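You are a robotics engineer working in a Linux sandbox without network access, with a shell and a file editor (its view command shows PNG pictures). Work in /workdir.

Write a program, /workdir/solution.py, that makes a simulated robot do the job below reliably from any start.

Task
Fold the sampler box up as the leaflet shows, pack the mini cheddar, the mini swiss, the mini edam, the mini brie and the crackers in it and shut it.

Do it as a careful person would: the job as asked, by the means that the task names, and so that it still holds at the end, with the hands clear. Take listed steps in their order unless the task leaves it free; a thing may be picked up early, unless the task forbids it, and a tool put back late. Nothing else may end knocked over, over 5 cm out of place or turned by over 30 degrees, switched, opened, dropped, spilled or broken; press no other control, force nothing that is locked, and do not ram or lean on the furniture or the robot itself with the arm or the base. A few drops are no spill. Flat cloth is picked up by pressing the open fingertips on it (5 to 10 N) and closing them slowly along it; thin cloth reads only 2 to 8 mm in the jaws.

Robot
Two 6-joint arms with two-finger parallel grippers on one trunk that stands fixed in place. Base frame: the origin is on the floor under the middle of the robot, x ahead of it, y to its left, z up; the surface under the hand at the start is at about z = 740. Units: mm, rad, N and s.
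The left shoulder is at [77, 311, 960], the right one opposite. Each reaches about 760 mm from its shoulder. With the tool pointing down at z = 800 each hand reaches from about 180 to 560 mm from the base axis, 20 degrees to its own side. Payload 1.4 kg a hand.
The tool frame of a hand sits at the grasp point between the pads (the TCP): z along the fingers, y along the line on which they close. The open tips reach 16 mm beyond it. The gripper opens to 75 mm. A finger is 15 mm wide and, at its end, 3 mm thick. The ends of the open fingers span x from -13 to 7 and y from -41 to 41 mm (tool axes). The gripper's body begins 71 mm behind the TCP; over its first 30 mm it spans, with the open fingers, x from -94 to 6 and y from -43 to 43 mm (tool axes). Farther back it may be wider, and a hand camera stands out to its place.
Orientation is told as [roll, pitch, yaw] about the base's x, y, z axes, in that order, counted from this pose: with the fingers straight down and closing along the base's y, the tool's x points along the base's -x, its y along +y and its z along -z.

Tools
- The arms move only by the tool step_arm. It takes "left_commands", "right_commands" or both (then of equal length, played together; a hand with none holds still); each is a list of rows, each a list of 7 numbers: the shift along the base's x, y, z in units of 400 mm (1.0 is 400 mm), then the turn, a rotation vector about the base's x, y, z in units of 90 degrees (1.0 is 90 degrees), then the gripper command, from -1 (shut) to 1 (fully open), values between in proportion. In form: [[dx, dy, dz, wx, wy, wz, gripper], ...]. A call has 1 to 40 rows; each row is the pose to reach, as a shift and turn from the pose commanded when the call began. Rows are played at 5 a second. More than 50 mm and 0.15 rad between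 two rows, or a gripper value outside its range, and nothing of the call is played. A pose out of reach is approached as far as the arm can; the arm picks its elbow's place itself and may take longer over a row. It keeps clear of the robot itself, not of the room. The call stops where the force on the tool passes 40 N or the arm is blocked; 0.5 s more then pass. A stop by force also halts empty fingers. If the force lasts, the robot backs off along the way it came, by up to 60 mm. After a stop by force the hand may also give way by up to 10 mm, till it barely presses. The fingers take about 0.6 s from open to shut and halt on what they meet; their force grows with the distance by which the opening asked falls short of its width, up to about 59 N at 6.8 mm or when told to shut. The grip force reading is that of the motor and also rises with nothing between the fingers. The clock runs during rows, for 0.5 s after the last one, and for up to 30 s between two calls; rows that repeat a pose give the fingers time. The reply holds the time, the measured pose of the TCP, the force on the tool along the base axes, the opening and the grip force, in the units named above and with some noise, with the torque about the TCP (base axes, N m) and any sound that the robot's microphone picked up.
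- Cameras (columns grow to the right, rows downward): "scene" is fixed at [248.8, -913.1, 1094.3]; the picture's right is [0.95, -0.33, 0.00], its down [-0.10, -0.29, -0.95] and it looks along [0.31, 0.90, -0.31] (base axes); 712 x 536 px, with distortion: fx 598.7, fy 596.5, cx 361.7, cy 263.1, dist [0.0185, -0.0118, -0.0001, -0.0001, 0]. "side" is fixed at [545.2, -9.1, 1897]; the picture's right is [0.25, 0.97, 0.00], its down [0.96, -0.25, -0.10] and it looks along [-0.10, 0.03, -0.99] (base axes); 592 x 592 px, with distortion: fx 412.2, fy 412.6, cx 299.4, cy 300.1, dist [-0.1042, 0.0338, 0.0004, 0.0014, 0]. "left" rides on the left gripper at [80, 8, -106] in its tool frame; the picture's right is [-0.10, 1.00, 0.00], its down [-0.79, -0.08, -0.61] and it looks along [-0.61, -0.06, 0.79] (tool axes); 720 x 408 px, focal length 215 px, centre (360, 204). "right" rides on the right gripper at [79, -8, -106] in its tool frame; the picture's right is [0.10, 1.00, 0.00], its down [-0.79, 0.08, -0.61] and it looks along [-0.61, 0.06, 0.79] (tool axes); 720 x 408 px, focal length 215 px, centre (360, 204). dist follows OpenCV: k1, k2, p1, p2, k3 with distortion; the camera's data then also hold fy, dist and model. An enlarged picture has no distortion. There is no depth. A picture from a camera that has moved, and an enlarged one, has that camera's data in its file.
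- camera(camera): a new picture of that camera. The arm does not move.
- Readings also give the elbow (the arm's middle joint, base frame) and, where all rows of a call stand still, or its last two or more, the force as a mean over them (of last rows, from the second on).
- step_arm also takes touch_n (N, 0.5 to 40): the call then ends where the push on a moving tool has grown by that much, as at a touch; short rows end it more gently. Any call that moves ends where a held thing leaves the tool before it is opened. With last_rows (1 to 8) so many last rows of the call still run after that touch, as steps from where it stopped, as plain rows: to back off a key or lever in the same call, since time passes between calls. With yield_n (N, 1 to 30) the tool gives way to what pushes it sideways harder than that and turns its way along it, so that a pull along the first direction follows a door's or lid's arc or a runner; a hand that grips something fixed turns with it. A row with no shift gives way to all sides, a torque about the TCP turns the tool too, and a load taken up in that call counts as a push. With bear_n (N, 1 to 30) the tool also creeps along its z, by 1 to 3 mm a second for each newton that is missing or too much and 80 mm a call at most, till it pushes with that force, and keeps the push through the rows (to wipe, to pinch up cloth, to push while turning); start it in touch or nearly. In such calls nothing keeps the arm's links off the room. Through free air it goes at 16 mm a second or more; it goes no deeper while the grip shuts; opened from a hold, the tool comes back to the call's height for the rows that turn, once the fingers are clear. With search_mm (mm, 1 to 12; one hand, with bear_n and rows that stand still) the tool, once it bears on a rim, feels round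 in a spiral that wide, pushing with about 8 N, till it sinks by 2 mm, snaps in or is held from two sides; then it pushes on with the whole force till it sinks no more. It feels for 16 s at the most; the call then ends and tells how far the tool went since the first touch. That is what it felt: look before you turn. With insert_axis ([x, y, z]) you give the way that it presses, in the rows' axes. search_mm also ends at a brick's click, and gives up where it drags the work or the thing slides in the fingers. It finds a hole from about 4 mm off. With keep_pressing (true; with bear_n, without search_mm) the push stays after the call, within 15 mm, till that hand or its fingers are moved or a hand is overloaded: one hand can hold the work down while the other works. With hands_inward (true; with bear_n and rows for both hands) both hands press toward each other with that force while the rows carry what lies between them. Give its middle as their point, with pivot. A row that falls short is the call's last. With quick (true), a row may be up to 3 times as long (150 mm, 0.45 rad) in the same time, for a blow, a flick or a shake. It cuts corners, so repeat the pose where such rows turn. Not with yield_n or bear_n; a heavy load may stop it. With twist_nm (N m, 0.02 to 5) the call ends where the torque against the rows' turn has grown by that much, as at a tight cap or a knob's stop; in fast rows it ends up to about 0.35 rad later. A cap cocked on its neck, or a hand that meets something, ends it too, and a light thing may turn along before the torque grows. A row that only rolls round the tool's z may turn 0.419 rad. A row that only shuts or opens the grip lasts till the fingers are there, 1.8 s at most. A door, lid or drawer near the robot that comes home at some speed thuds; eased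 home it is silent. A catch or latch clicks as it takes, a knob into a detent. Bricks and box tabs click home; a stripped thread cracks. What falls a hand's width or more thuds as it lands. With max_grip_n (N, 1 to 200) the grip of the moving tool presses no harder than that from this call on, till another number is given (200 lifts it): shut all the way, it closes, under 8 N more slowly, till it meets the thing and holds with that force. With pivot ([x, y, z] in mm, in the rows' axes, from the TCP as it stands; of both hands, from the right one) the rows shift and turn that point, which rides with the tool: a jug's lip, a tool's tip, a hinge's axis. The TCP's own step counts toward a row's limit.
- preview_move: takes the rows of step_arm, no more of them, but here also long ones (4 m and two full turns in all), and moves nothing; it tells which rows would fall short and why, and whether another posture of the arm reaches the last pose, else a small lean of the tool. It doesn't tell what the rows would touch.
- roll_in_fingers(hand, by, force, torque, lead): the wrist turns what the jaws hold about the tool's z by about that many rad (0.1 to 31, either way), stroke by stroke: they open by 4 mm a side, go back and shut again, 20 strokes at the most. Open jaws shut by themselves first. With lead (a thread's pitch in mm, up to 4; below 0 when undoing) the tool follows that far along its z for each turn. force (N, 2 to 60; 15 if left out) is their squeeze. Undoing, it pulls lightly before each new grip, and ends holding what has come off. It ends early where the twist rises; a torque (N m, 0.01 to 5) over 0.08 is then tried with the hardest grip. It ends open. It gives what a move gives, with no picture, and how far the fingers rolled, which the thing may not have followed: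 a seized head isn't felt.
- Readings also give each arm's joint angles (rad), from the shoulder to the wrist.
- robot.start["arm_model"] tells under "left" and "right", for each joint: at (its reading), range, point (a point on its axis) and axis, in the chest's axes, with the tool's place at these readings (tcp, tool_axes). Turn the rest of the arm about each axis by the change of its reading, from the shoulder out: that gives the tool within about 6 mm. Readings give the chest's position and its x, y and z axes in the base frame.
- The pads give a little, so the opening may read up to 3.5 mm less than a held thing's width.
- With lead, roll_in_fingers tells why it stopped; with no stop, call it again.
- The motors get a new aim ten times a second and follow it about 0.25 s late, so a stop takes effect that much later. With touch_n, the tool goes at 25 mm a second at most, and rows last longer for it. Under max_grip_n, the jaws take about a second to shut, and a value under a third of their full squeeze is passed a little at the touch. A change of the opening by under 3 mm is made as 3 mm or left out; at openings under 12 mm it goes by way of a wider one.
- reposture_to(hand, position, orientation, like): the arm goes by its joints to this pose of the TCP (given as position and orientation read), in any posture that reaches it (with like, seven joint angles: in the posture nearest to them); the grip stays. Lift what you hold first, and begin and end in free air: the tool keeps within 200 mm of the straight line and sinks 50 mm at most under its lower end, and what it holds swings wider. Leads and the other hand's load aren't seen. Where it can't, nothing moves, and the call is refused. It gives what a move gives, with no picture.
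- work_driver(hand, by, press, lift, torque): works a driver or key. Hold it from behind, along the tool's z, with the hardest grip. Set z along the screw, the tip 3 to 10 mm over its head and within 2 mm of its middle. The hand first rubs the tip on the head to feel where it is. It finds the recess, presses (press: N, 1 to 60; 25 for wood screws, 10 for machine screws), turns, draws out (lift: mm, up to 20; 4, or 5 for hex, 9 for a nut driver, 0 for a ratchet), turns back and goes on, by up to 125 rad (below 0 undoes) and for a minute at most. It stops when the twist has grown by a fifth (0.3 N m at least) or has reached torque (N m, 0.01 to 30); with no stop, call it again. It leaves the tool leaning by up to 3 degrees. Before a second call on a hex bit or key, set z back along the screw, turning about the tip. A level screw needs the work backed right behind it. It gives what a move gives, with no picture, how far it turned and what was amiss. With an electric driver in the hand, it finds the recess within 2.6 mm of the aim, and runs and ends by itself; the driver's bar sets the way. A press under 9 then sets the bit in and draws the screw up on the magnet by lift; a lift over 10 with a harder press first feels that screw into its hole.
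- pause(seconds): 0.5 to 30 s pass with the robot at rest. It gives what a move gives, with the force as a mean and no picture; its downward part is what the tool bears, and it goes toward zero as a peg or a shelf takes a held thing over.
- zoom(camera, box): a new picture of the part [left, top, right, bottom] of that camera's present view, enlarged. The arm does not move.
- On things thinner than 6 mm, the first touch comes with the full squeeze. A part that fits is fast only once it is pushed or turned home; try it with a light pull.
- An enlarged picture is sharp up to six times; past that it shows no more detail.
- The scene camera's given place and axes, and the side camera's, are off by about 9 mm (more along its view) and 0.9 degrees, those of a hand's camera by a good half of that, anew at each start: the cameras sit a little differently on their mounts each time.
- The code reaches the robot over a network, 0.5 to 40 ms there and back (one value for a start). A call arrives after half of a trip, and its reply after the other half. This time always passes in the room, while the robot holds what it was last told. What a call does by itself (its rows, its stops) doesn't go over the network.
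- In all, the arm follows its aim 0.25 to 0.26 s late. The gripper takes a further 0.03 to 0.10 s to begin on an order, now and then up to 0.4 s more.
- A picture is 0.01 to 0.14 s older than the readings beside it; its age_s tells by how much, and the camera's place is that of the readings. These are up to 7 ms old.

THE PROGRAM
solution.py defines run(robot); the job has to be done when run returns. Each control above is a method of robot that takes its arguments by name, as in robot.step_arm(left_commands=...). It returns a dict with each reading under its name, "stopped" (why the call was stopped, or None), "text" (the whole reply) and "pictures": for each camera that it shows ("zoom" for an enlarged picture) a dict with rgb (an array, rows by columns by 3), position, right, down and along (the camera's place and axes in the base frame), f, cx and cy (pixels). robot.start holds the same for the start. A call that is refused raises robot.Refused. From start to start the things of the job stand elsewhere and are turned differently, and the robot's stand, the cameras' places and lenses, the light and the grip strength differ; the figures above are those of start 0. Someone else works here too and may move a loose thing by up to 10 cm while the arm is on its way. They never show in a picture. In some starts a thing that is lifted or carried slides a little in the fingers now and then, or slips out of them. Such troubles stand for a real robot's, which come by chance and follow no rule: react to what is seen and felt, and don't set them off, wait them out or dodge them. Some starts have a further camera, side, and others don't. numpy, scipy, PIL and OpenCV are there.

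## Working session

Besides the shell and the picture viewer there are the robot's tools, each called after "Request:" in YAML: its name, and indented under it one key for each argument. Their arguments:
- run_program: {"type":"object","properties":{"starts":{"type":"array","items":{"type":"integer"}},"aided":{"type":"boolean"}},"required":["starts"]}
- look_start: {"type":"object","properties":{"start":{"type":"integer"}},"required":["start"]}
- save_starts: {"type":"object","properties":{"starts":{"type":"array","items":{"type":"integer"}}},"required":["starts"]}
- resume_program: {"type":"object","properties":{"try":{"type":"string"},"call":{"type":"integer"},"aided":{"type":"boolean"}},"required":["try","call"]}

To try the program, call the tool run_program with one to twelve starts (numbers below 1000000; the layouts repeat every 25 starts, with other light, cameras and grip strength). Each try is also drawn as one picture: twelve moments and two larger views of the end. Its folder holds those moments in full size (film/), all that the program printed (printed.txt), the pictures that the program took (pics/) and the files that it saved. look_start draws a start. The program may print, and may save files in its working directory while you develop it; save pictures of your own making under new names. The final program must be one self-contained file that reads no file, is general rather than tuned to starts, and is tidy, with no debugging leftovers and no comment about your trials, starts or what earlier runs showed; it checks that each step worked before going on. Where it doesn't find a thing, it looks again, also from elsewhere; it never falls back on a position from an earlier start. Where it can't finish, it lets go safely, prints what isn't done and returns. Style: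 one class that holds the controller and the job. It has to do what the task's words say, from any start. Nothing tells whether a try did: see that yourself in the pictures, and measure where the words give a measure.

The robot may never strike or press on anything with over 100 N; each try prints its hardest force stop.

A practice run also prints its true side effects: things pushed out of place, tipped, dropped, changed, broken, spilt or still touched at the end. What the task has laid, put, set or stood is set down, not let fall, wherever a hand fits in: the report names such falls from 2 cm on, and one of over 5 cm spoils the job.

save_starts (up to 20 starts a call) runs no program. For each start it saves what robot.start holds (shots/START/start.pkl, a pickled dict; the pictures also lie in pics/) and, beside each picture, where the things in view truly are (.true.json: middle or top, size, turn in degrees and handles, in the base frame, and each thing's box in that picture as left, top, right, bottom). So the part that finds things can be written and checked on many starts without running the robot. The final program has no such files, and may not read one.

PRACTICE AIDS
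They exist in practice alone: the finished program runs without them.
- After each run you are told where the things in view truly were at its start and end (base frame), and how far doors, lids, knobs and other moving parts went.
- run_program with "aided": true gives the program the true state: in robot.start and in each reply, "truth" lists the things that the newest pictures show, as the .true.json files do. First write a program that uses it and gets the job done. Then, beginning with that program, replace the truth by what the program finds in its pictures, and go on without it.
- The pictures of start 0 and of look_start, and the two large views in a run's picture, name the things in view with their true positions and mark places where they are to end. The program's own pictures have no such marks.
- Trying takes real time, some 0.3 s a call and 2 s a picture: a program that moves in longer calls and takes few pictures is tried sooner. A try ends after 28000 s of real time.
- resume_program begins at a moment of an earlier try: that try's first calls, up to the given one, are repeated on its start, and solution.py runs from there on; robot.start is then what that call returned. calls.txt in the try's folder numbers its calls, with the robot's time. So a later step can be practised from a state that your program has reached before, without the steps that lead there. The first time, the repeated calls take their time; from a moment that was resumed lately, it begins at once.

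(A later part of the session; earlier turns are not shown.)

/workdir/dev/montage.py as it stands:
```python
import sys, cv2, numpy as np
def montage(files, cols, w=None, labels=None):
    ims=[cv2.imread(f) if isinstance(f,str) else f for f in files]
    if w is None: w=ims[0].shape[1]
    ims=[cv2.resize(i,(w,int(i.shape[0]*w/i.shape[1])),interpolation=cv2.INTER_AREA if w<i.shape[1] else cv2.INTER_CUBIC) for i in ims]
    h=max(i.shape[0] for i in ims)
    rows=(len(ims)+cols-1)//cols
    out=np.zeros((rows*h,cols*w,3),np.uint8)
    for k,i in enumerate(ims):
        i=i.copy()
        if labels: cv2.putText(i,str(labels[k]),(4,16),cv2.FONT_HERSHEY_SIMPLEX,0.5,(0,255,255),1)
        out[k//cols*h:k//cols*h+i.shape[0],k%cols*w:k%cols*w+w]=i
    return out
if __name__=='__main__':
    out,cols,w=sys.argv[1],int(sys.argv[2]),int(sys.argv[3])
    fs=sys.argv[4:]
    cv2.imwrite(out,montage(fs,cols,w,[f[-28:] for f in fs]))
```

View /workdir/dev/m.png

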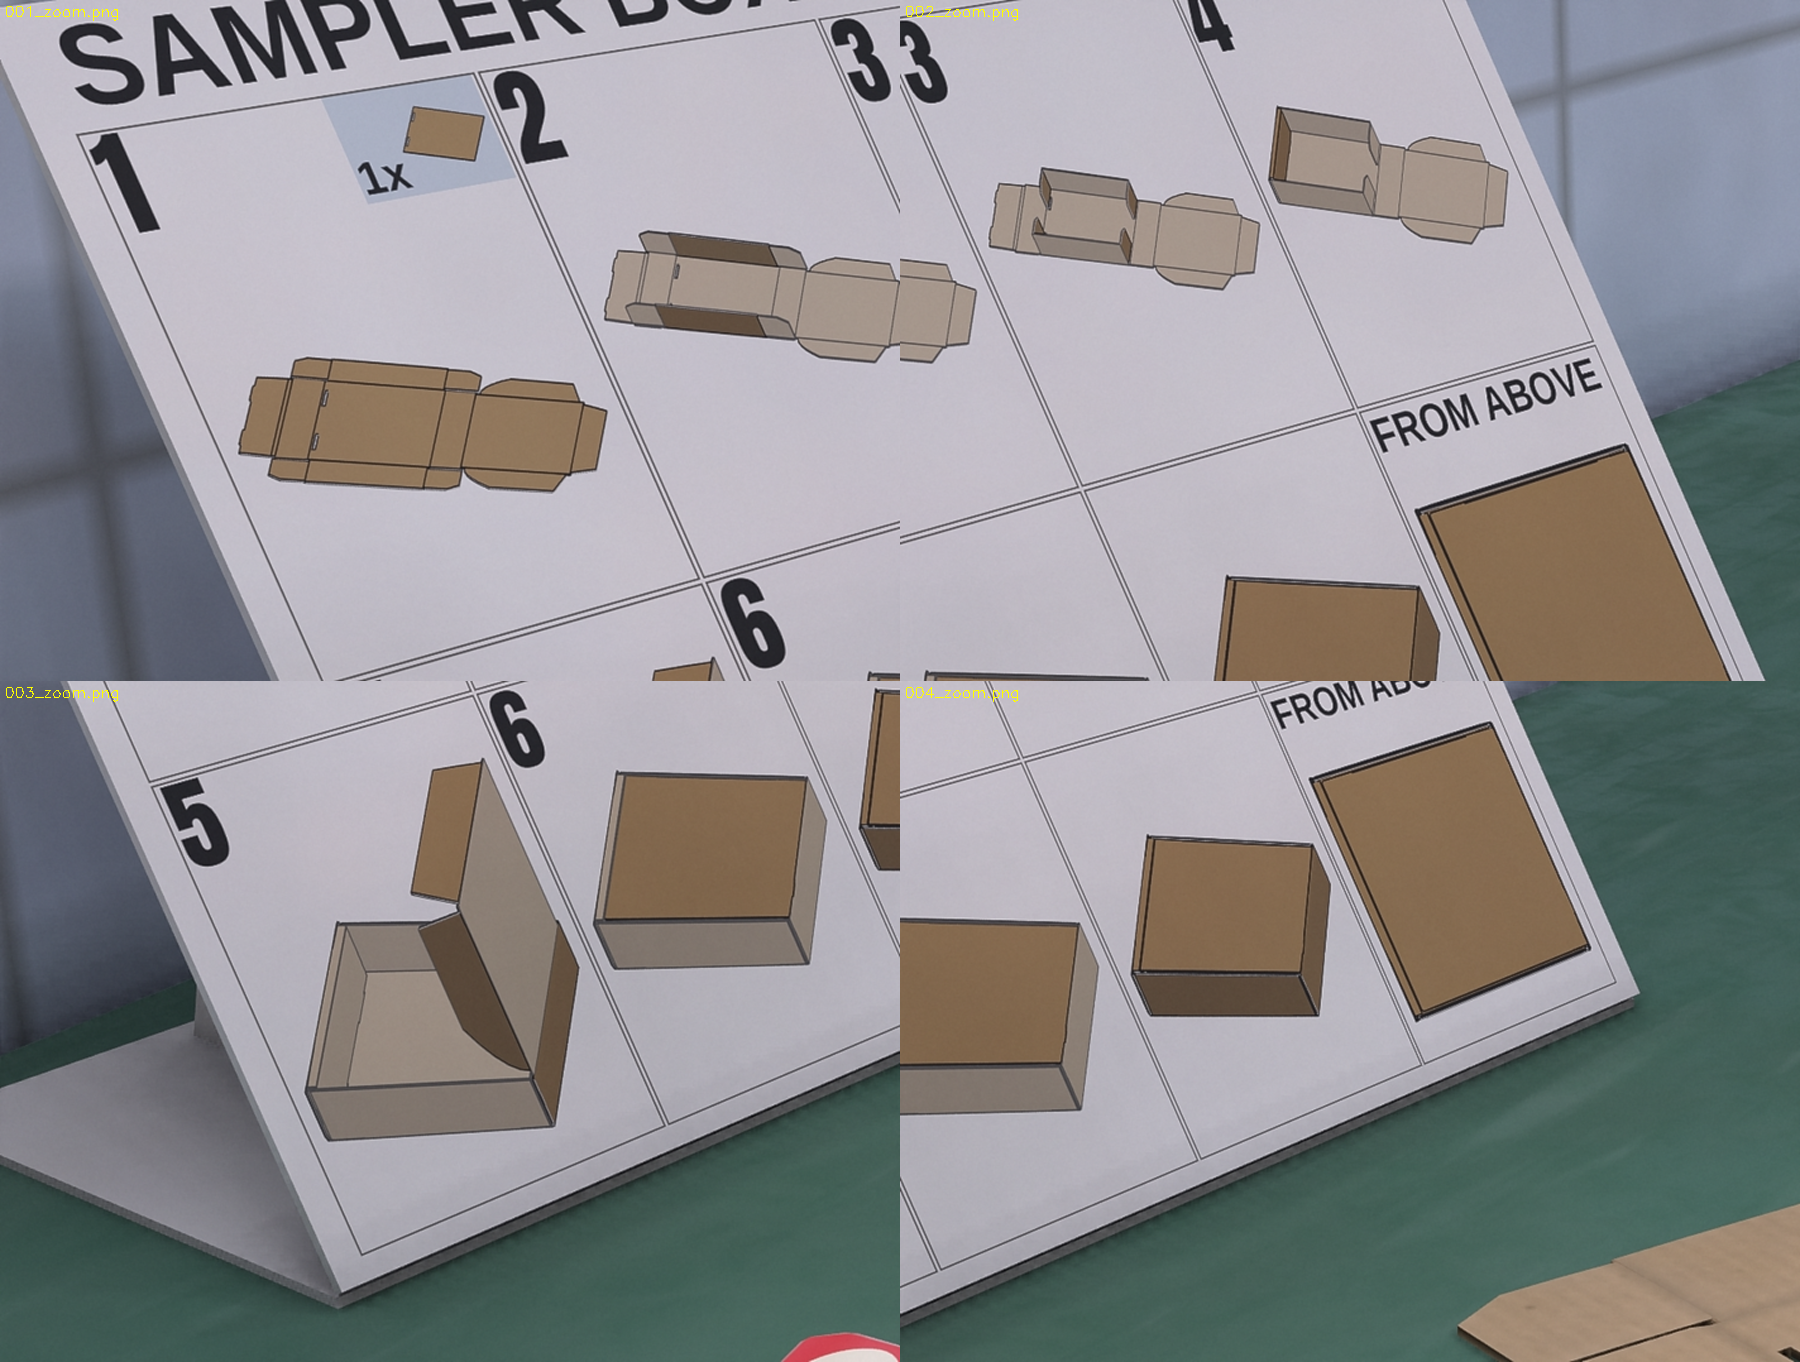

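```bash
cd /workdir; cd runs/003_start8/pics; python3 ../../../dev/montage.py ../../../dev/m.png 2 950 006_zoom.png 007_zoom.png; cd /workdir; cat > dev/truths.py <<'E'
import json,glob,numpy as np,pickle
def things(s):
    out={}
    for f in glob.glob(f'/workdir/shots/{s}/pics/*.true.json'):
        for t in json.load(open(f))['things']: out[t['name']]=t
    return out
if __name__=='__main__':
  for s in range(25):
    T=things(s); b=T['sampler box']
    st=pickle.load(open(f'/workdir/shots/{s}/start.pkl','rb'))
    print(s,b['centre'],b['size'],b['yaw'],T['sampler box inside']['size'],list(st['pictures']), len(T))
    print('    ',[(n[-7:],T[n]['centre'][:2],T[n]['size'],T[n]['yaw']) for n in T if not n.startswith('sampler')])
E
python3 dev/truths.py | sed 's/\.0//g'
```

```text
0 [439, -1, 741] [193, 203, 3] 148 [166, 166] ['scene', 'right', 'left', 'side'] 16
     [('cheddar', [345, 285], [66, 40, 22], -123), ('i swiss', [327, -412], [75, 48, 22], -27), ('ni edam', [714, 122], [75, 48, 22], -161), ('ni brie', [580, 319], [75, 50, 22], -156), ('rackers', [579, -403], [75, 42, 22], -84)]
1 [494, 104, 741] [193, 203, 3] 171 [166, 166] ['scene', 'right', 'left', 'side'] 16
     [('cheddar', [467, 421], [66, 40, 22], -42), ('i swiss', [376, -403], [75, 48, 22], -103), ('ni edam', [569, 448], [75, 48, 22], -120), ('ni brie', [684, 353], [75, 50, 22], -113), ('rackers', [493, -392], [75, 42, 22], 117)]
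2 [425, 175, 741] [193, 203, 3] 171 [166, 166] ['scene', 'right', 'left', 'side'] 16
     [('cheddar', [343, 463], [66, 40, 22], -178), ('i swiss', [614, -177], [75, 48, 22], -42), ('ni edam', [471, 564], [75, 48, 22], -122), ('ni brie', [695, 445], [75, 50, 22], -143), ('rackers', [382, -305], [75, 42, 22], 34)]
3 [441, -62, 741] [193, 203, 3] -166 [166, 166] ['scene', 'right', 'left', 'side'] 16
     [('cheddar', [425, 234], [66, 40, 22], -41), ('i swiss', [297, -288], [75, 48, 22], -74), ('ni edam', [635, 233], [75, 48, 22], -65), ('ni brie', [505, 339], [75, 50, 22], -116), ('rackers', [574, -518], [75, 42, 22], -179)]
4 [392, 36, 741] [193, 203, 3] 165 [166, 166] ['scene', 'right', 'left', 'side'] 16
     [('cheddar', [291, 276], [66, 40, 22], 15), ('i swiss', [380, -432], [75, 48, 22], 154), ('ni edam', [574, 333], [75, 48, 22], -131), ('ni brie', [375, 422], [75, 50, 22], -151), ('rackers', [361, -566], [75, 42, 22], 76)]
5 [438, 59, 741] [193, 203, 3] -171 [166, 166] ['scene', 'right', 'left', 'side'] 16
     [('cheddar', [356, 334], [66, 40, 22], 90), ('i swiss', [461, -445], [75, 48, 22], 161), ('ni edam', [405, 482], [75, 48, 22], 4), ('ni brie', [542, 371], [75, 50, 22], 10), ('rackers', [657, -446], [75, 42, 22], -143)]
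6 [442, 147, 741] [193, 203, 3] 154 [166, 166] ['scene', 'right', 'left', 'side'] 16
     [('cheddar', [364, 462], [66, 40, 22], 111), ('i swiss', [462, -409], [75, 48, 22], -56), ('ni edam', [636, 353], [75, 48, 22], -84), ('ni brie', [582, 525], [75, 50, 22], 88), ('rackers', [637, -453], [75, 42, 22], -138)]
7 [474, 11, 741] [193, 203, 3] 174 [166, 166] ['scene', 'right', 'left', 'side'] 16
     [('cheddar', [610, 429], [66, 40, 22], -100), ('i swiss', [479, -457], [75, 48, 22], 2), ('ni edam', [393, 354], [75, 48, 22], 70), ('ni brie', [656, 258], [75, 50, 22], -13), ('rackers', [312, -428], [75, 42, 22], -160)]
8 [376, 71, 741] [193, 203, 3] 155 [166, 166] ['scene', 'right', 'left', 'side'] 16
     [('cheddar', [320, 360], [66, 40, 22], 96), ('i swiss', [484, -437], [75, 48, 22], 38), ('ni edam', [554, 335], [75, 48, 22], -91), ('ni brie', [475, 460], [75, 50, 22], 157), ('rackers', [380, -440], [75, 42, 22], -18)]
9 [490, 57, 741] [193, 203, 3] -171 [166, 166] ['scene', 'right', 'left', 'side'] 15
     [('cheddar', [504, 468], [66, 40, 22], -63), ('i swiss', [416, -429], [75, 48, 22], 102), ('ni edam', [402, 340], [75, 48, 22], 66), ('ni brie', [787, 362], [75, 50, 22], 114), ('rackers', [608, -464], [75, 42, 22], -58)]
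10 [407, 151, 741] [193, 203, 3] -179 [166, 166] ['scene', 'right', 'left', 'side'] 16
     [('cheddar', [258, 439], [66, 40, 22], -162), ('i swiss', [310, -409], [75, 48, 22], 152), ('ni edam', [385, 451], [75, 48, 22], -35), ('ni brie', [502, 436], [75, 50, 22], -45), ('rackers', [523, -398], [75, 42, 22], 86)]
11 [418, 6, 741] [193, 203, 3] -168 [166, 166] ['scene', 'right', 'left', 'side'] 16
     [('cheddar', [612, 175], [66, 40, 22], -37), ('i swiss', [495, -439], [75, 48, 22], -144), ('ni edam', [639, 376], [75, 48, 22], 49), ('ni brie', [384, 341], [75, 50, 22], 163), ('rackers', [702, -331], [75, 42, 22], 104)]
12 [369, 131, 741] [193, 203, 3] -165 [166, 166] ['scene', 'right', 'left', 'side'] 16
     [('cheddar', [345, 432], [66, 40, 22], -4), ('i swiss', [311, -275], [75, 48, 22], -152), ('ni edam', [326, 520], [75, 48, 22], 56), ('ni brie', [459, 601], [75, 50, 22], 132), ('rackers', [448, -350], [75, 42, 22], 170)]
13 [457, 6, 741] [193, 203, 3] 156 [166, 166] ['scene', 'right', 'left', 'side'] 16
     [('cheddar', [539, 316], [66, 40, 22], 102), ('i swiss', [415, -426], [75, 48, 22], -148), ('ni edam', [431, 365], [75, 48, 22], -24), ('ni brie', [730, 206], [75, 50, 22], -147), ('rackers', [515, -585], [75, 42, 22], 32)]
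14 [462, -8, 741] [193, 203, 3] 165 [166, 166] ['scene', 'right', 'left', 'side'] 13
     [('cheddar', [487, 313], [66, 40, 22], -31), ('i swiss', [360, -484], [75, 48, 22], 29), ('ni edam', [682, 220], [75, 48, 22], 51), ('ni brie', [621, 350], [75, 50, 22], -131), ('rackers', [605, -541], [75, 42, 22], 144)]
15 [321, 64, 741] [193, 203, 3] 156 [166, 166] ['scene', 'right', 'left', 'side'] 16
     [('cheddar', [277, 318], [66, 40, 22], 115), ('i swiss', [452, -368], [75, 48, 22], 2), ('ni edam', [355, 513], [75, 48, 22], 156), ('ni brie', [603, 252], [75, 50, 22], 96), ('rackers', [265, -492], [75, 42, 22], 69), ('ng sign', [324, -860], [60, 3, 70], -90), ('ick pot', [240, -850], [40, 40, 64], -90)]
16 [472, 34, 741] [193, 203, 3] 167 [166, 166] ['scene', 'right', 'left', 'side'] 16
     [('cheddar', [367, 348], [66, 40, 22], 68), ('i swiss', [590, -463], [75, 48, 22], -112), ('ni edam', [758, 274], [75, 48, 22], 6), ('ni brie', [585, 476], [75, 50, 22], -6), ('rackers', [715, -24], [75, 42, 22], 75)]
17 [493, -59, 741] [193, 203, 3] 2 [166, 166] ['scene', 'right', 'left', 'side'] 16
     [('cheddar', [388, 489], [66, 40, 22], -136), ('i swiss', [461, -412], [75, 48, 22], 115), ('ni edam', [411, 383], [75, 48, 22], 10), ('ni brie', [535, 397], [75, 50, 22], 25), ('rackers', [626, -411], [75, 42, 22], 2)]
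18 [457, 105, 741] [193, 203, 3] 176 [166, 166] ['scene', 'right', 'left', 'side'] 15
     [('cheddar', [676, 394], [66, 40, 22], 152), ('i swiss', [365, -425], [75, 48, 22], 167), ('ni edam', [548, 463], [75, 48, 22], -150), ('ni brie', [418, 430], [75, 50, 22], -96), ('rackers', [545, -354], [75, 42, 22], -103)]
19 [506, 1, 741] [193, 203, 3] 157 [166, 166] ['scene', 'right', 'left', 'side'] 12
     [('cheddar', [639, 392], [66, 40, 22], 159), ('i swiss', [330, -472], [75, 48, 22], -166), ('ni edam', [446, 339], [75, 48, 22], -97), ('ni brie', [657, 257], [75, 50, 22], -32), ('rackers', [480, -558], [75, 42, 22], -160)]
20 [465, 153, 741] [193, 203, 3] 154 [166, 166] ['scene', 'right', 'left', 'side'] 16
     [('cheddar', [480, 525], [66, 40, 22], 127), ('i swiss', [405, -333], [75, 48, 22], 59), ('ni edam', [717, 319], [75, 48, 22], 106), ('ni brie', [581, 527], [75, 50, 22], 137), ('rackers', [627, -333], [75, 42, 22], -1)]
21 [453, 47, 741] [193, 203, 3] -167 [166, 166] ['scene', 'right', 'left', 'side'] 15
     [('cheddar', [384, 391], [66, 40, 22], 61), ('i swiss', [405, -410], [75, 48, 22], 57), ('ni edam', [603, 318], [75, 48, 22], -105), ('ni brie', [693, 305], [75, 50, 22], 84), ('rackers', [700, -395], [75, 42, 22], -177)]
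22 [417, -21, 741] [193, 203, 3] 174 [166, 166] ['scene', 'right', 'left', 'side'] 16
     [('cheddar', [511, 260], [66, 40, 22], 85), ('i swiss', [404, -555], [75, 48, 22], -16), ('ni edam', [383, 271], [75, 48, 22], -17), ('ni brie', [673, 206], [75, 50, 22], -32), ('rackers', [508, -542], [75, 42, 22], 56)]
23 [467, 56, 741] [193, 203, 3] 160 [166, 166] ['scene', 'right', 'left', 'side'] 14
     [('cheddar', [377, 421], [66, 40, 22], 145), ('i swiss', [407, -398], [75, 48, 22], -67), ('ni edam', [377, 296], [75, 48, 22], 5), ('ni brie', [666, 57], [75, 50, 22], 72), ('rackers', [641, -381], [75, 42, 22], 109), ('ick pot', [340, -900], [40, 40, 64], -90), ('ng sign', [424, -910], [60, 3, 70], -90)]
24 [364, -15, 741] [193, 203, 3] -162 [166, 166] ['scene', 'right', 'left', 'side'] 16
     [('cheddar', [598, 275], [66, 40, 22], 114), ('i swiss', [339, -575], [75, 48, 22], -67), ('ni edam', [360, 285], [75, 48, 22], 144), ('ni brie', [564, 154], [75, 50, 22], 97), ('rackers', [543, -467], [75, 42, 22], -159)]
```

View /workdir/dev/m.png

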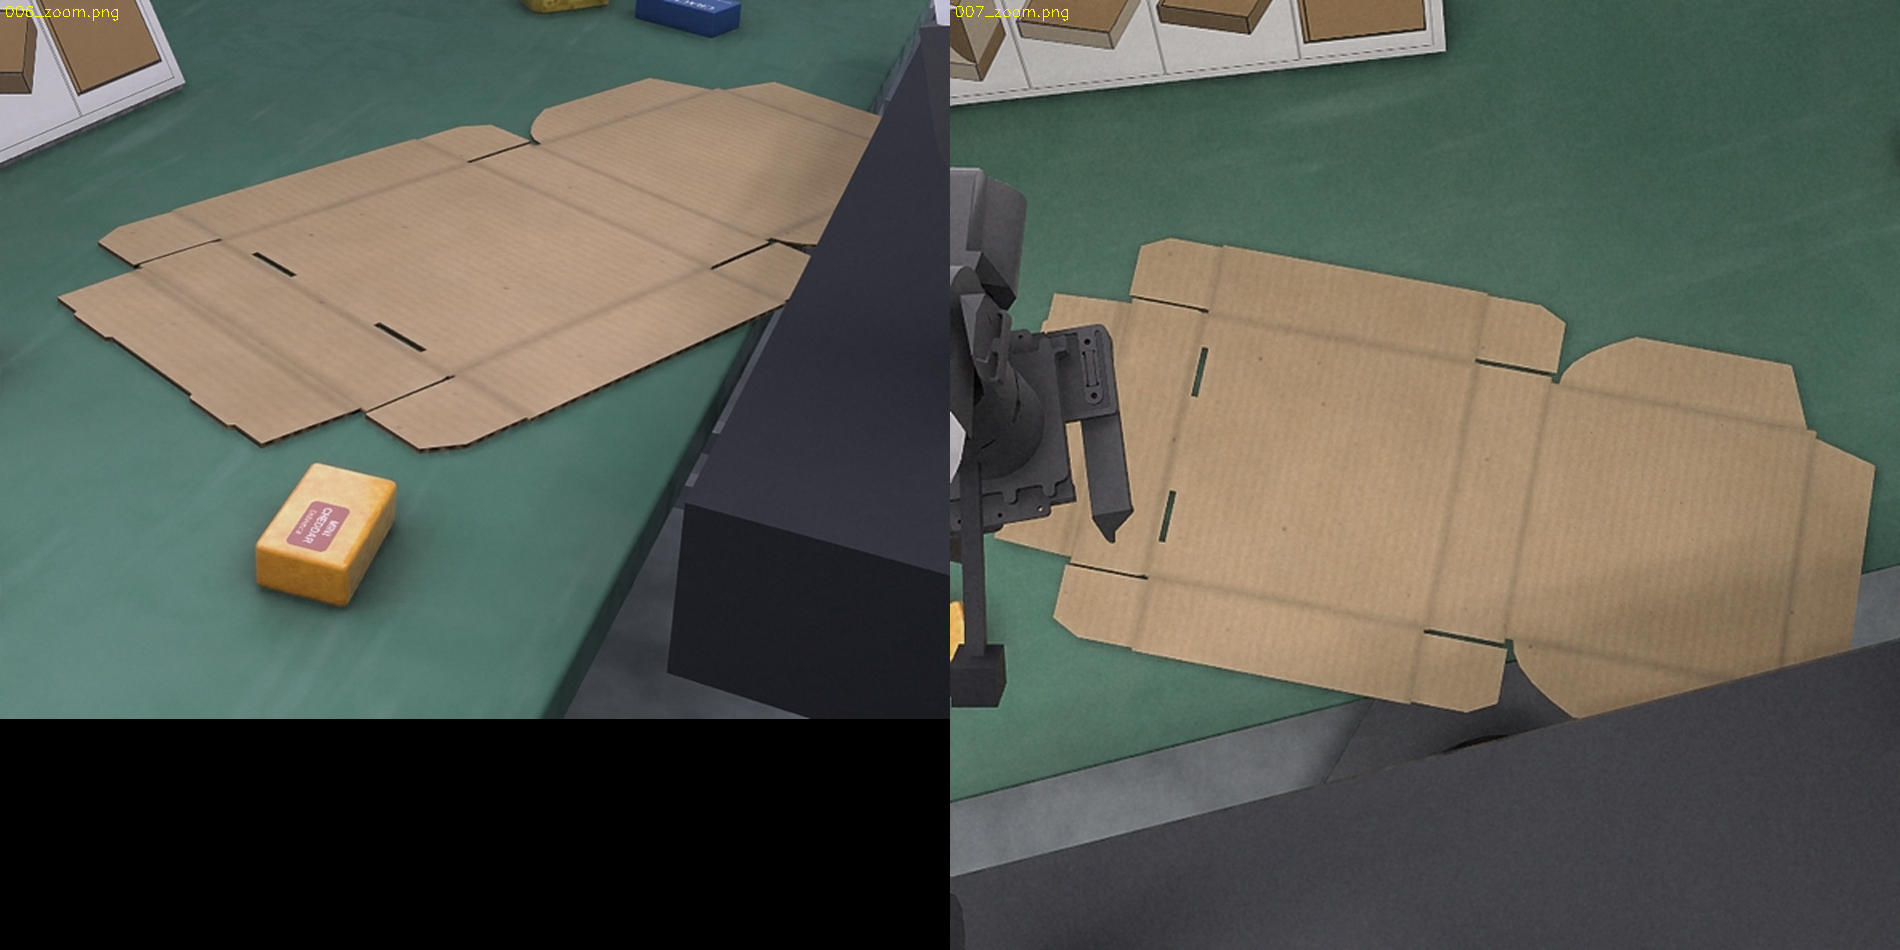

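```bash
cd /workdir; python3 dev/montage.py dev/m2.png 5 380 $(for i in 12 13 14 15 16 17 18 19 20 21 22 23 24; do echo shots/$i/pics/000_side.png; done)
cat > dev/geo.py <<'E'
from truths import *
from collections import defaultdict
acc=defaultdict(list)
for s in range(25):
    T=things(s); b=T['sampler box']
    ax=[t for n,t in T.items() if 'pivot' in t]
    c=np.array(b['centre']); 
    a=np.radians(b['yaw'])
    R=np.array([[np.cos(a),np.sin(a),0],[-np.sin(a),np.cos(a),0],[0,0,1]])
    for t in ax:
        acc[t['name']].append(np.r_[R@(np.array(t['pivot'])-c),R@(np.array(t['centre'])-c),R@np.array(t['axis']),R@(np.array(t.get('handles',[c])[0])-c)])
    acc['inside'].append(np.r_[R@(np.array(T['sampler box inside']['top'])-c)])
np.set_printoptions(precision=1,suppress=True,linewidth=200)
for n,v in acc.items(): print(n.ljust(30),len(v),np.mean(v,0), np.std(v,0).max().round(1))
E
cd dev; python3 geo.py; python3 -c "
import json
for s in range(25):
  for c in ['scene','side']:
    j=json.load(open(f'/workdir/shots/{s}/pics/000_{c}.json')); print(s,c,j['position'],j['along'],j['f'],end=' | ')
  print()"
```

```text
sampler box back wall          12 [  0.2 101.4   0.    0.1 128.2   0.    1.   -0.    0.    0.    0.    0. ] 0.9
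sampler box lid                18 [  0.1 154.4   0.   -0.1 251.1   0.    1.    0.    0.    0.    0.    0. ] 1.4
sampler box right lid wing     19 [ 91.8 251.3   0.  112.8 254.8   0.    0.   -1.    0.  128.8 267.    0. ] 1.5
sampler box right back ear     18 [123.7  98.3   0.  123.  127.7   0.    1.    0.    0.  118.7 150.3   0. ] 0.8
sampler box left lid wing      9 [ -91.9  251.     0.  -113.2  254.8    0.    -0.     1.     0.  -129.1  266.9    0. ] 1.6
sampler box lid flap           19 [ -0.1 347.5   0.   -0.  369.6   0.    1.    0.    0.   -0.2 384.5   0. ] 1.9
sampler box left back ear      5 [-123.6   97.9    0.  -123.1  127.6    0.     1.     0.     0.  -112.4  150.1    0. ] 1.0
sampler box right side         16 [ 96.5  -0.1   0.  123.3   0.1   0.    0.   -1.    0.    0.    0.    0. ] 0.8
sampler box left side          8 [ -96.3   -0.1    0.  -123.    -0.3    0.    -0.     1.     0.     0.     0.     0. ] 0.8
inside                         25 [0.1 1.5 2. ] 0.5
sampler box right front ear    22 [ 123.9  -98.1    0.   123.1 -127.6    0.    -1.    -0.     0.   118.9 -150.2    0. ] 0.9
sampler box front wall         20 [   0.1 -101.7    0.     0.1 -128.3    0.    -1.    -0.     0.     0.     0.     0. ] 0.7
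sampler box wall top           17 [   0.2 -154.7    0.     0.2 -158.     0.    -1.    -0.     0.     0.     0.     0. ] 0.9
sampler box inner wall         18 [   0.2 -161.3    0.     0.3 -187.6    0.    -1.    -0.     0.     0.3 -205.6    0. ] 1.0
sampler box left front ear     8 [-123.5  -98.4    0.  -122.7 -127.8    0.    -1.    -0.     0.  -112.1 -150.2    0. ] 0.8
0 scene [248.8, -913.1, 1094.3] [0.3091, 0.8995, -0.3089] 598.7 | 0 side [545.2, -9.1, 1897.0] [-0.0984, 0.0253, -0.9948] 412.2 | 
1 scene [93.8, 862.8, 1065.7] [0.4471, -0.8592, -0.2486] 727.1 | 1 side [207.4, 124.3, 1819.6] [0.2707, -0.1316, -0.9536] 388.4 | 
2 scene [121.2, 991.7, 1166.4] [0.3466, -0.8553, -0.3852] 662.8 | 2 side [241.7, 255.3, 1851.9] [0.0845, -0.1069, -0.9907] 450.2 | 
3 scene [213.8, -976.9, 1143.3] [0.3003, 0.8906, -0.3416] 727.1 | 3 side [-13.6, 251.4, 2173.7] [0.3476, -0.2619, -0.9003] 691.3 | 
4 scene [200.8, 879.9, 1182.3] [0.2328, -0.8811, -0.4116] 608.0 | 4 side [221.5, -175.8, 1904.3] [0.1399, -0.0081, -0.9901] 370.2 | 
5 scene [52.7, 1295.7, 1200.5] [0.317, -0.9075, -0.2755] 727.1 | 5 side [-11.3, -31.6, 2210.9] [0.3487, 0.0626, -0.9351] 524.1 | 
6 scene [-28.9, 920.6, 1158.9] [0.5491, -0.7648, -0.3369] 727.1 | 6 side [209.3, 271.3, 1894.9] [0.2631, -0.2287, -0.9373] 500.0 | 
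7 scene [283.3, -921.0, 1302.3] [0.0502, 0.8535, -0.5187] 623.3 | 7 side [174.0, -22.4, 1895.3] [0.1413, 0.0305, -0.9895] 431.8 | 
8 scene [70.8, 874.9, 1141.0] [0.4264, -0.8355, -0.3465] 709.8 | 8 side [192.0, 15.4, 1850.6] [0.189, -0.0457, -0.9809] 450.9 | 
9 scene [436.4, -991.3, 1142.4] [-0.002, 0.9375, -0.3479] 570.7 | 9 side [580.8, 108.1, 1920.7] [-0.1333, -0.1274, -0.9829] 427.8 | 
10 scene [35.0, 875.1, 1272.7] [0.4162, -0.7707, -0.4825] 593.0 | 10 side [100.9, 15.4, 1857.3] [0.2901, -0.0306, -0.9565] 497.4 | 
11 scene [138.1, 818.5, 1120.7] [0.408, -0.8497, -0.334] 639.0 | 11 side [141.1, -367.2, 2110.2] [0.2986, 0.2656, -0.9167] 693.1 | 
12 scene [-20.7, 1009.2, 1204.2] [0.4624, -0.798, -0.3865] 707.0 | 12 side [105.0, 118.7, 1877.5] [0.2048, -0.0231, -0.9785] 429.6 | 
13 scene [126.9, -1007.9, 1199.7] [0.3573, 0.8445, -0.399] 671.8 | 13 side [91.8, -118.4, 2211.7] [0.2816, -0.0134, -0.9594] 517.4 | 
14 scene [11.3, 880.0, 1087.3] [0.4906, -0.8429, -0.2211] 727.1 | 14 side [250.1, 108.1, 1917.4] [0.1682, -0.1522, -0.9739] 445.1 | 
15 scene [-492.9, -1496.0, 1472.4] [0.4756, 0.8059, -0.3527] 727.1 | 15 side [59.8, -173.9, 1916.0] [0.1292, 0.1453, -0.9809] 404.8 | 
16 scene [29.0, -1221.6, 1124.7] [0.3943, 0.8954, -0.2069] 727.1 | 16 side [347.5, -17.2, 1881.2] [0.1717, 0.0116, -0.9851] 488.3 | 
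17 scene [41.9, -844.8, 1218.3] [0.4461, 0.7973, -0.4066] 653.0 | 17 side [196.8, 149.3, 1862.3] [0.2314, -0.1871, -0.9547] 496.8 | 
18 scene [-182.5, 756.2, 1294.2] [0.6224, -0.6502, -0.4357] 727.1 | 18 side [172.5, 133.5, 1876.5] [0.2458, -0.0766, -0.9663] 434.5 | 
19 scene [124.7, -1015.8, 1079.9] [0.2945, 0.914, -0.279] 681.5 | 19 side [145.4, 153.8, 1899.4] [0.2234, -0.1931, -0.9554] 472.7 | 
20 scene [4.8, 1607.8, 1541.3] [0.2806, -0.8697, -0.406] 727.1 | 20 side [184.7, 151.8, 1820.7] [0.3065, -0.0609, -0.9499] 492.1 | 
21 scene [760.6, 876.8, 1255.0] [-0.3901, -0.8108, -0.4363] 649.4 | 21 side [191.1, -58.8, 1860.3] [0.2461, 0.0768, -0.9662] 406.6 | 
22 scene [42.1, 757.5, 1191.3] [0.4699, -0.7983, -0.3768] 720.8 | 22 side [187.5, 253.9, 2190.1] [0.1511, -0.226, -0.9624] 559.0 | 
23 scene [25.9, 838.1, 1123.3] [0.4762, -0.8152, -0.3298] 693.0 | 23 side [215.3, -70.9, 1861.9] [0.2274, 0.0999, -0.9687] 404.3 | 
24 scene [9.9, 823.4, 1107.6] [0.478, -0.8352, -0.2719] 727.1 | 24 side [-17.8, 106.2, 2189.8] [0.2752, -0.1336, -0.9521] 702.2 | 
```

View /workdir/dev/m2.png

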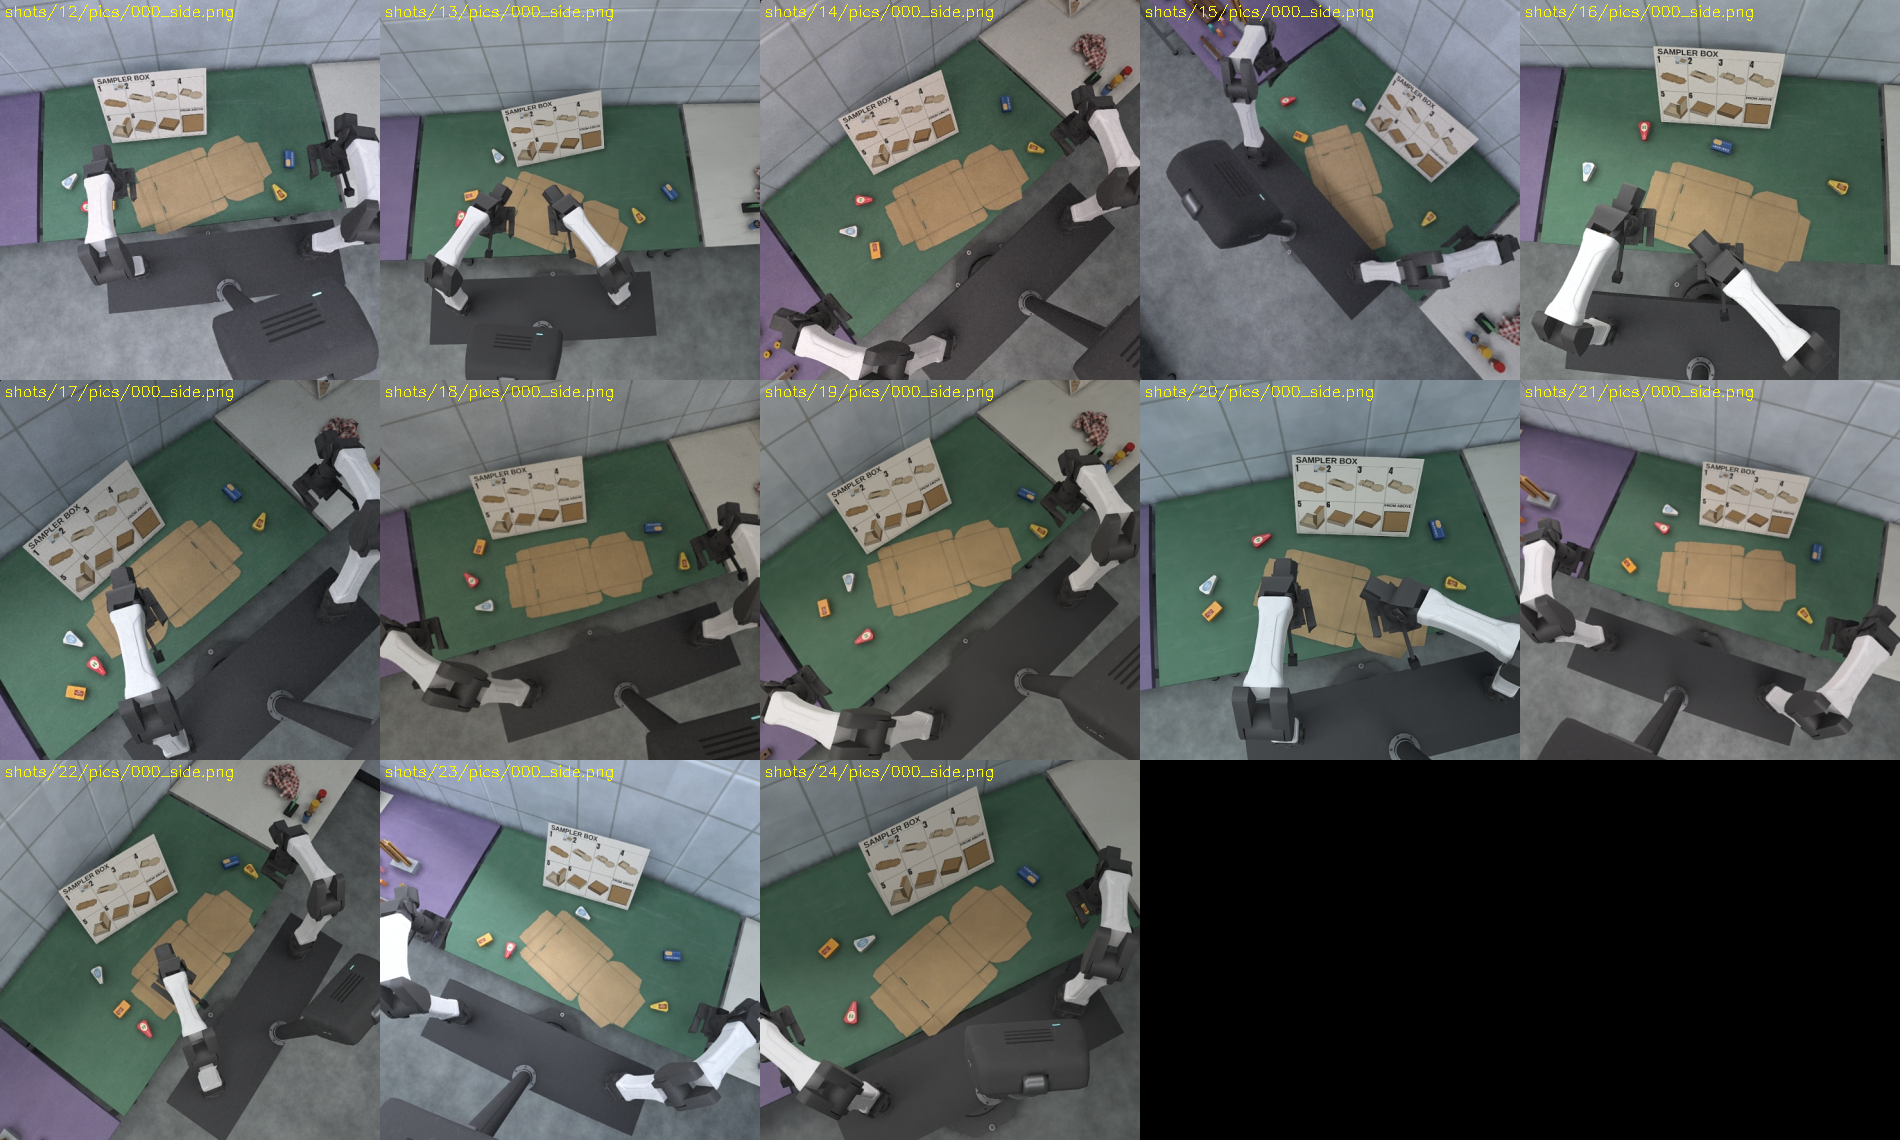

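```bash
cd /workdir
cat > dev/lib.py <<'E'
import numpy as np, time
from scipy.spatial.transform import Rotation as Rot
np.set_printoptions(precision=1,suppress=True,linewidth=200)
DOWN=np.diag([-1.,1,-1])
def rv(v): return Rot.from_rotvec(v).as_matrix()
def logr(R): return Rot.from_matrix(R).as_rotvec()
def unit(v): v=np.asarray(v,float); return v/np.linalg.norm(v)
def R_of(o): return Rot.from_euler('xyz',o).as_matrix()@DOWN
class Arm:
    def __init__(s,m,chest):
        k=[0,1,3,4,5,6]
        s.q0=np.array(m['at'])[k]; s.rng=np.array(m['range'])[k]
        s.pt=np.array(m['point'])[k]+chest; s.ax=np.array([unit(m['axis'][i]) for i in k])
        s.p0=np.array(m['tcp'])+chest; U,_,V=np.linalg.svd(np.array(m['tool_axes']).T); s.R0=U@V
    def fk(s,q,full=False):
        R=np.eye(3); t=np.zeros(3); pts=[]; axs=[]
        for i in range(6):
            p=R@s.pt[i]+t; a=R@s.ax[i]; pts.append(p); axs.append(a)
            Q=rv(a*(q[i]-s.q0[i])); R=Q@R; t=Q@(t-p)+p
        out=R@s.p0+t, R@s.R0
        return out+(np.array(pts),np.array(axs)) if full else out
    def ik(s,p,R,q,n=60):
        q=np.array(q,float)
        for _ in range(n):
            pp,RR,pts,axs=s.fk(q,True)
            e=np.r_[p-pp,200*logr(R@RR.T)]
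            if np.abs(e).max()<0.05: break
            J=np.vstack([np.cross(axs,pp-pts).T,200*axs.T])
            d=np.linalg.solve(J.T@J+100*np.eye(6),J.T@e)
            q=np.clip(q+d*min(1,0.4/np.abs(d).max()),s.rng[:,0],s.rng[:,1])
        return q,np.linalg.norm(e)
class Ctl:
    def __init__(s,robot):
        s.r=robot; s.last=robot.start
        s.grip={h:min(1,robot.start[h+'_finger_gap']/37.5-1) for h in ('left','right')}
        s.truth={}
        s.note(robot.start)
    def note(s,r):
        if 'left_position' in r: s.last=r
        for t in r.get('truth') or []: s.truth[t['name'].replace('sampler box ','')]=t
    def pose(s,h): return np.array(s.last[h+'_position']),R_of(s.last[h+'_orientation'])
    def q(s,h): return np.array(s.last[h+'_joint angles'])[[0,1,3,4,5,6]]
    def force(s,h): return np.array(s.last[h+'_contact_force'])
    def rows(s,h,way,step=25,turn=0.12,rel=None):
        p0,R0=rel or s.pose(h); p,R,g=p0,R0,s.grip[h]; out=[]
        for w in way:
            p1=np.array(w[0],float); R1=w[1] if len(w)>1 and w[1] is not None else R; g1=w[2] if len(w)>2 else g
            dv=logr(R1@R.T); n=int(max(1,np.ceil(np.linalg.norm(p1-p)/step),np.ceil(np.linalg.norm(dv)/turn)))
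            for k in range(1,n+1):
                out.append((p+(p1-p)*k/n,rv(dv*k/n)@R,g+(g1-g)*k/n))
            p,R,g=p1,R1,g1
        return (p0,R0),out
    def go(s,step=25,turn=0.12,hold=0,rel=None,**kw):
        plans={h:s.rows(h,kw.pop(h),step,turn,rel) for h in ('left','right') if h in kw}
        n=max(len(v[1]) for v in plans.values())+hold
        for h,(b,o) in plans.items(): o+= [o[-1]]*(n-len(o))
        base={h:v[0] for h,v in plans.items()}
        for a in range(0,n,40):
            args={}
            for h,(b,o) in plans.items():
                p0,R0=base[h]
                args[h+'_commands']=[[*map(float,(p-p0)/400),*map(float,logr(R@R0.T)/(np.pi/2)),float(np.clip(g,-1,1))] for p,R,g in o[a:a+40]]
                base[h]=o[a:a+40][-1][:2]; s.grip[h]=o[a:a+40][-1][2]
            r=s.r.step_arm(**args,**kw); s.note(r)
            if r['stopped']: print('STOP',r['stopped']); break
        return r
    def to(s,h,p,R,g=None,n=2,**kw):
        g=s.grip[h] if g is None else g
        for i in range(n): r=s.go(**{h:[(p,R,g)]},**kw)
        return r
    def show(s,h,tag=''):
        print(tag,h,'t',s.last['time_s'],'p',s.pose(h)[0],'o',np.degrees(s.last[h+'_orientation']),'F',s.force(h),'gap',s.last[h+'_finger_gap'],s.last[h+'_finger_force'])
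    def cam(s,c):
        r=s.r.camera(camera=c); s.note(r); return r['pictures'][c]
    def zoom_at(s,c,p,half,ref=None):
        d=s.cams[c] if c in getattr(s,'cams',{}) else s.r.start['pictures'][c]
        v=np.array(p)-d['position']; z=v@d['along']; u=d['cx']+d['f']*(v@d['right'])/z; w=d['cy']+d['f']*(v@d['down'])/z
        H,W=d['rgb'].shape[:2]; a=half*d['f']/z; b=a*H/W
        u=np.clip(u,a,W-a); w=np.clip(w,b,H-b)
        r=s.r.zoom(camera=c,box=[int(u-a),int(w-b),int(u+a),int(w+b)]); s.note(r); return r['pictures']['zoom']
    def angles(s):
        return {n:t['now'] for n,t in s.truth.items() if 'now' in t}
E
cat > solution.py <<'E'
import sys,os,time
print(os.getcwd())
sys.path.insert(0,'/workdir/dev')
from lib import *
def run(robot):
    c=Ctl(robot); t0=time.time()
    A={h:Arm(robot.start['arm_model'][h],np.array(robot.start['chest position'])) for h in ('left','right')}
    h='left'
    def chk(tag):
        c.show(h,tag); p,R=A[h].fk(c.q(h)); pp,RR=c.pose(h); print('    fk err',p-pp,np.degrees(logr(R@RR.T)),'real',round(time.time()-t0,1))
    for yaw,g in ((0,1),(0.9,1),(-0.6,-1)):
        R=rv([0,0,yaw])@DOWN
        for i in range(3):
            c.to(h,[340,480,800],R,g,n=1); chk('mv')
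        c.zoom_at('scene',[350,480,850],130); chk('zoom')
    c.cam('left'); chk('cam')
    for i in range(14):
        p,R=c.pose(h)
        c.go(left=[(p+[0,0,-5],R)],hold=2); chk('down')
    c.zoom_at('scene',c.pose(h)[0],50)
    print(c.last['text'])
E
```

```text
(no output)
```

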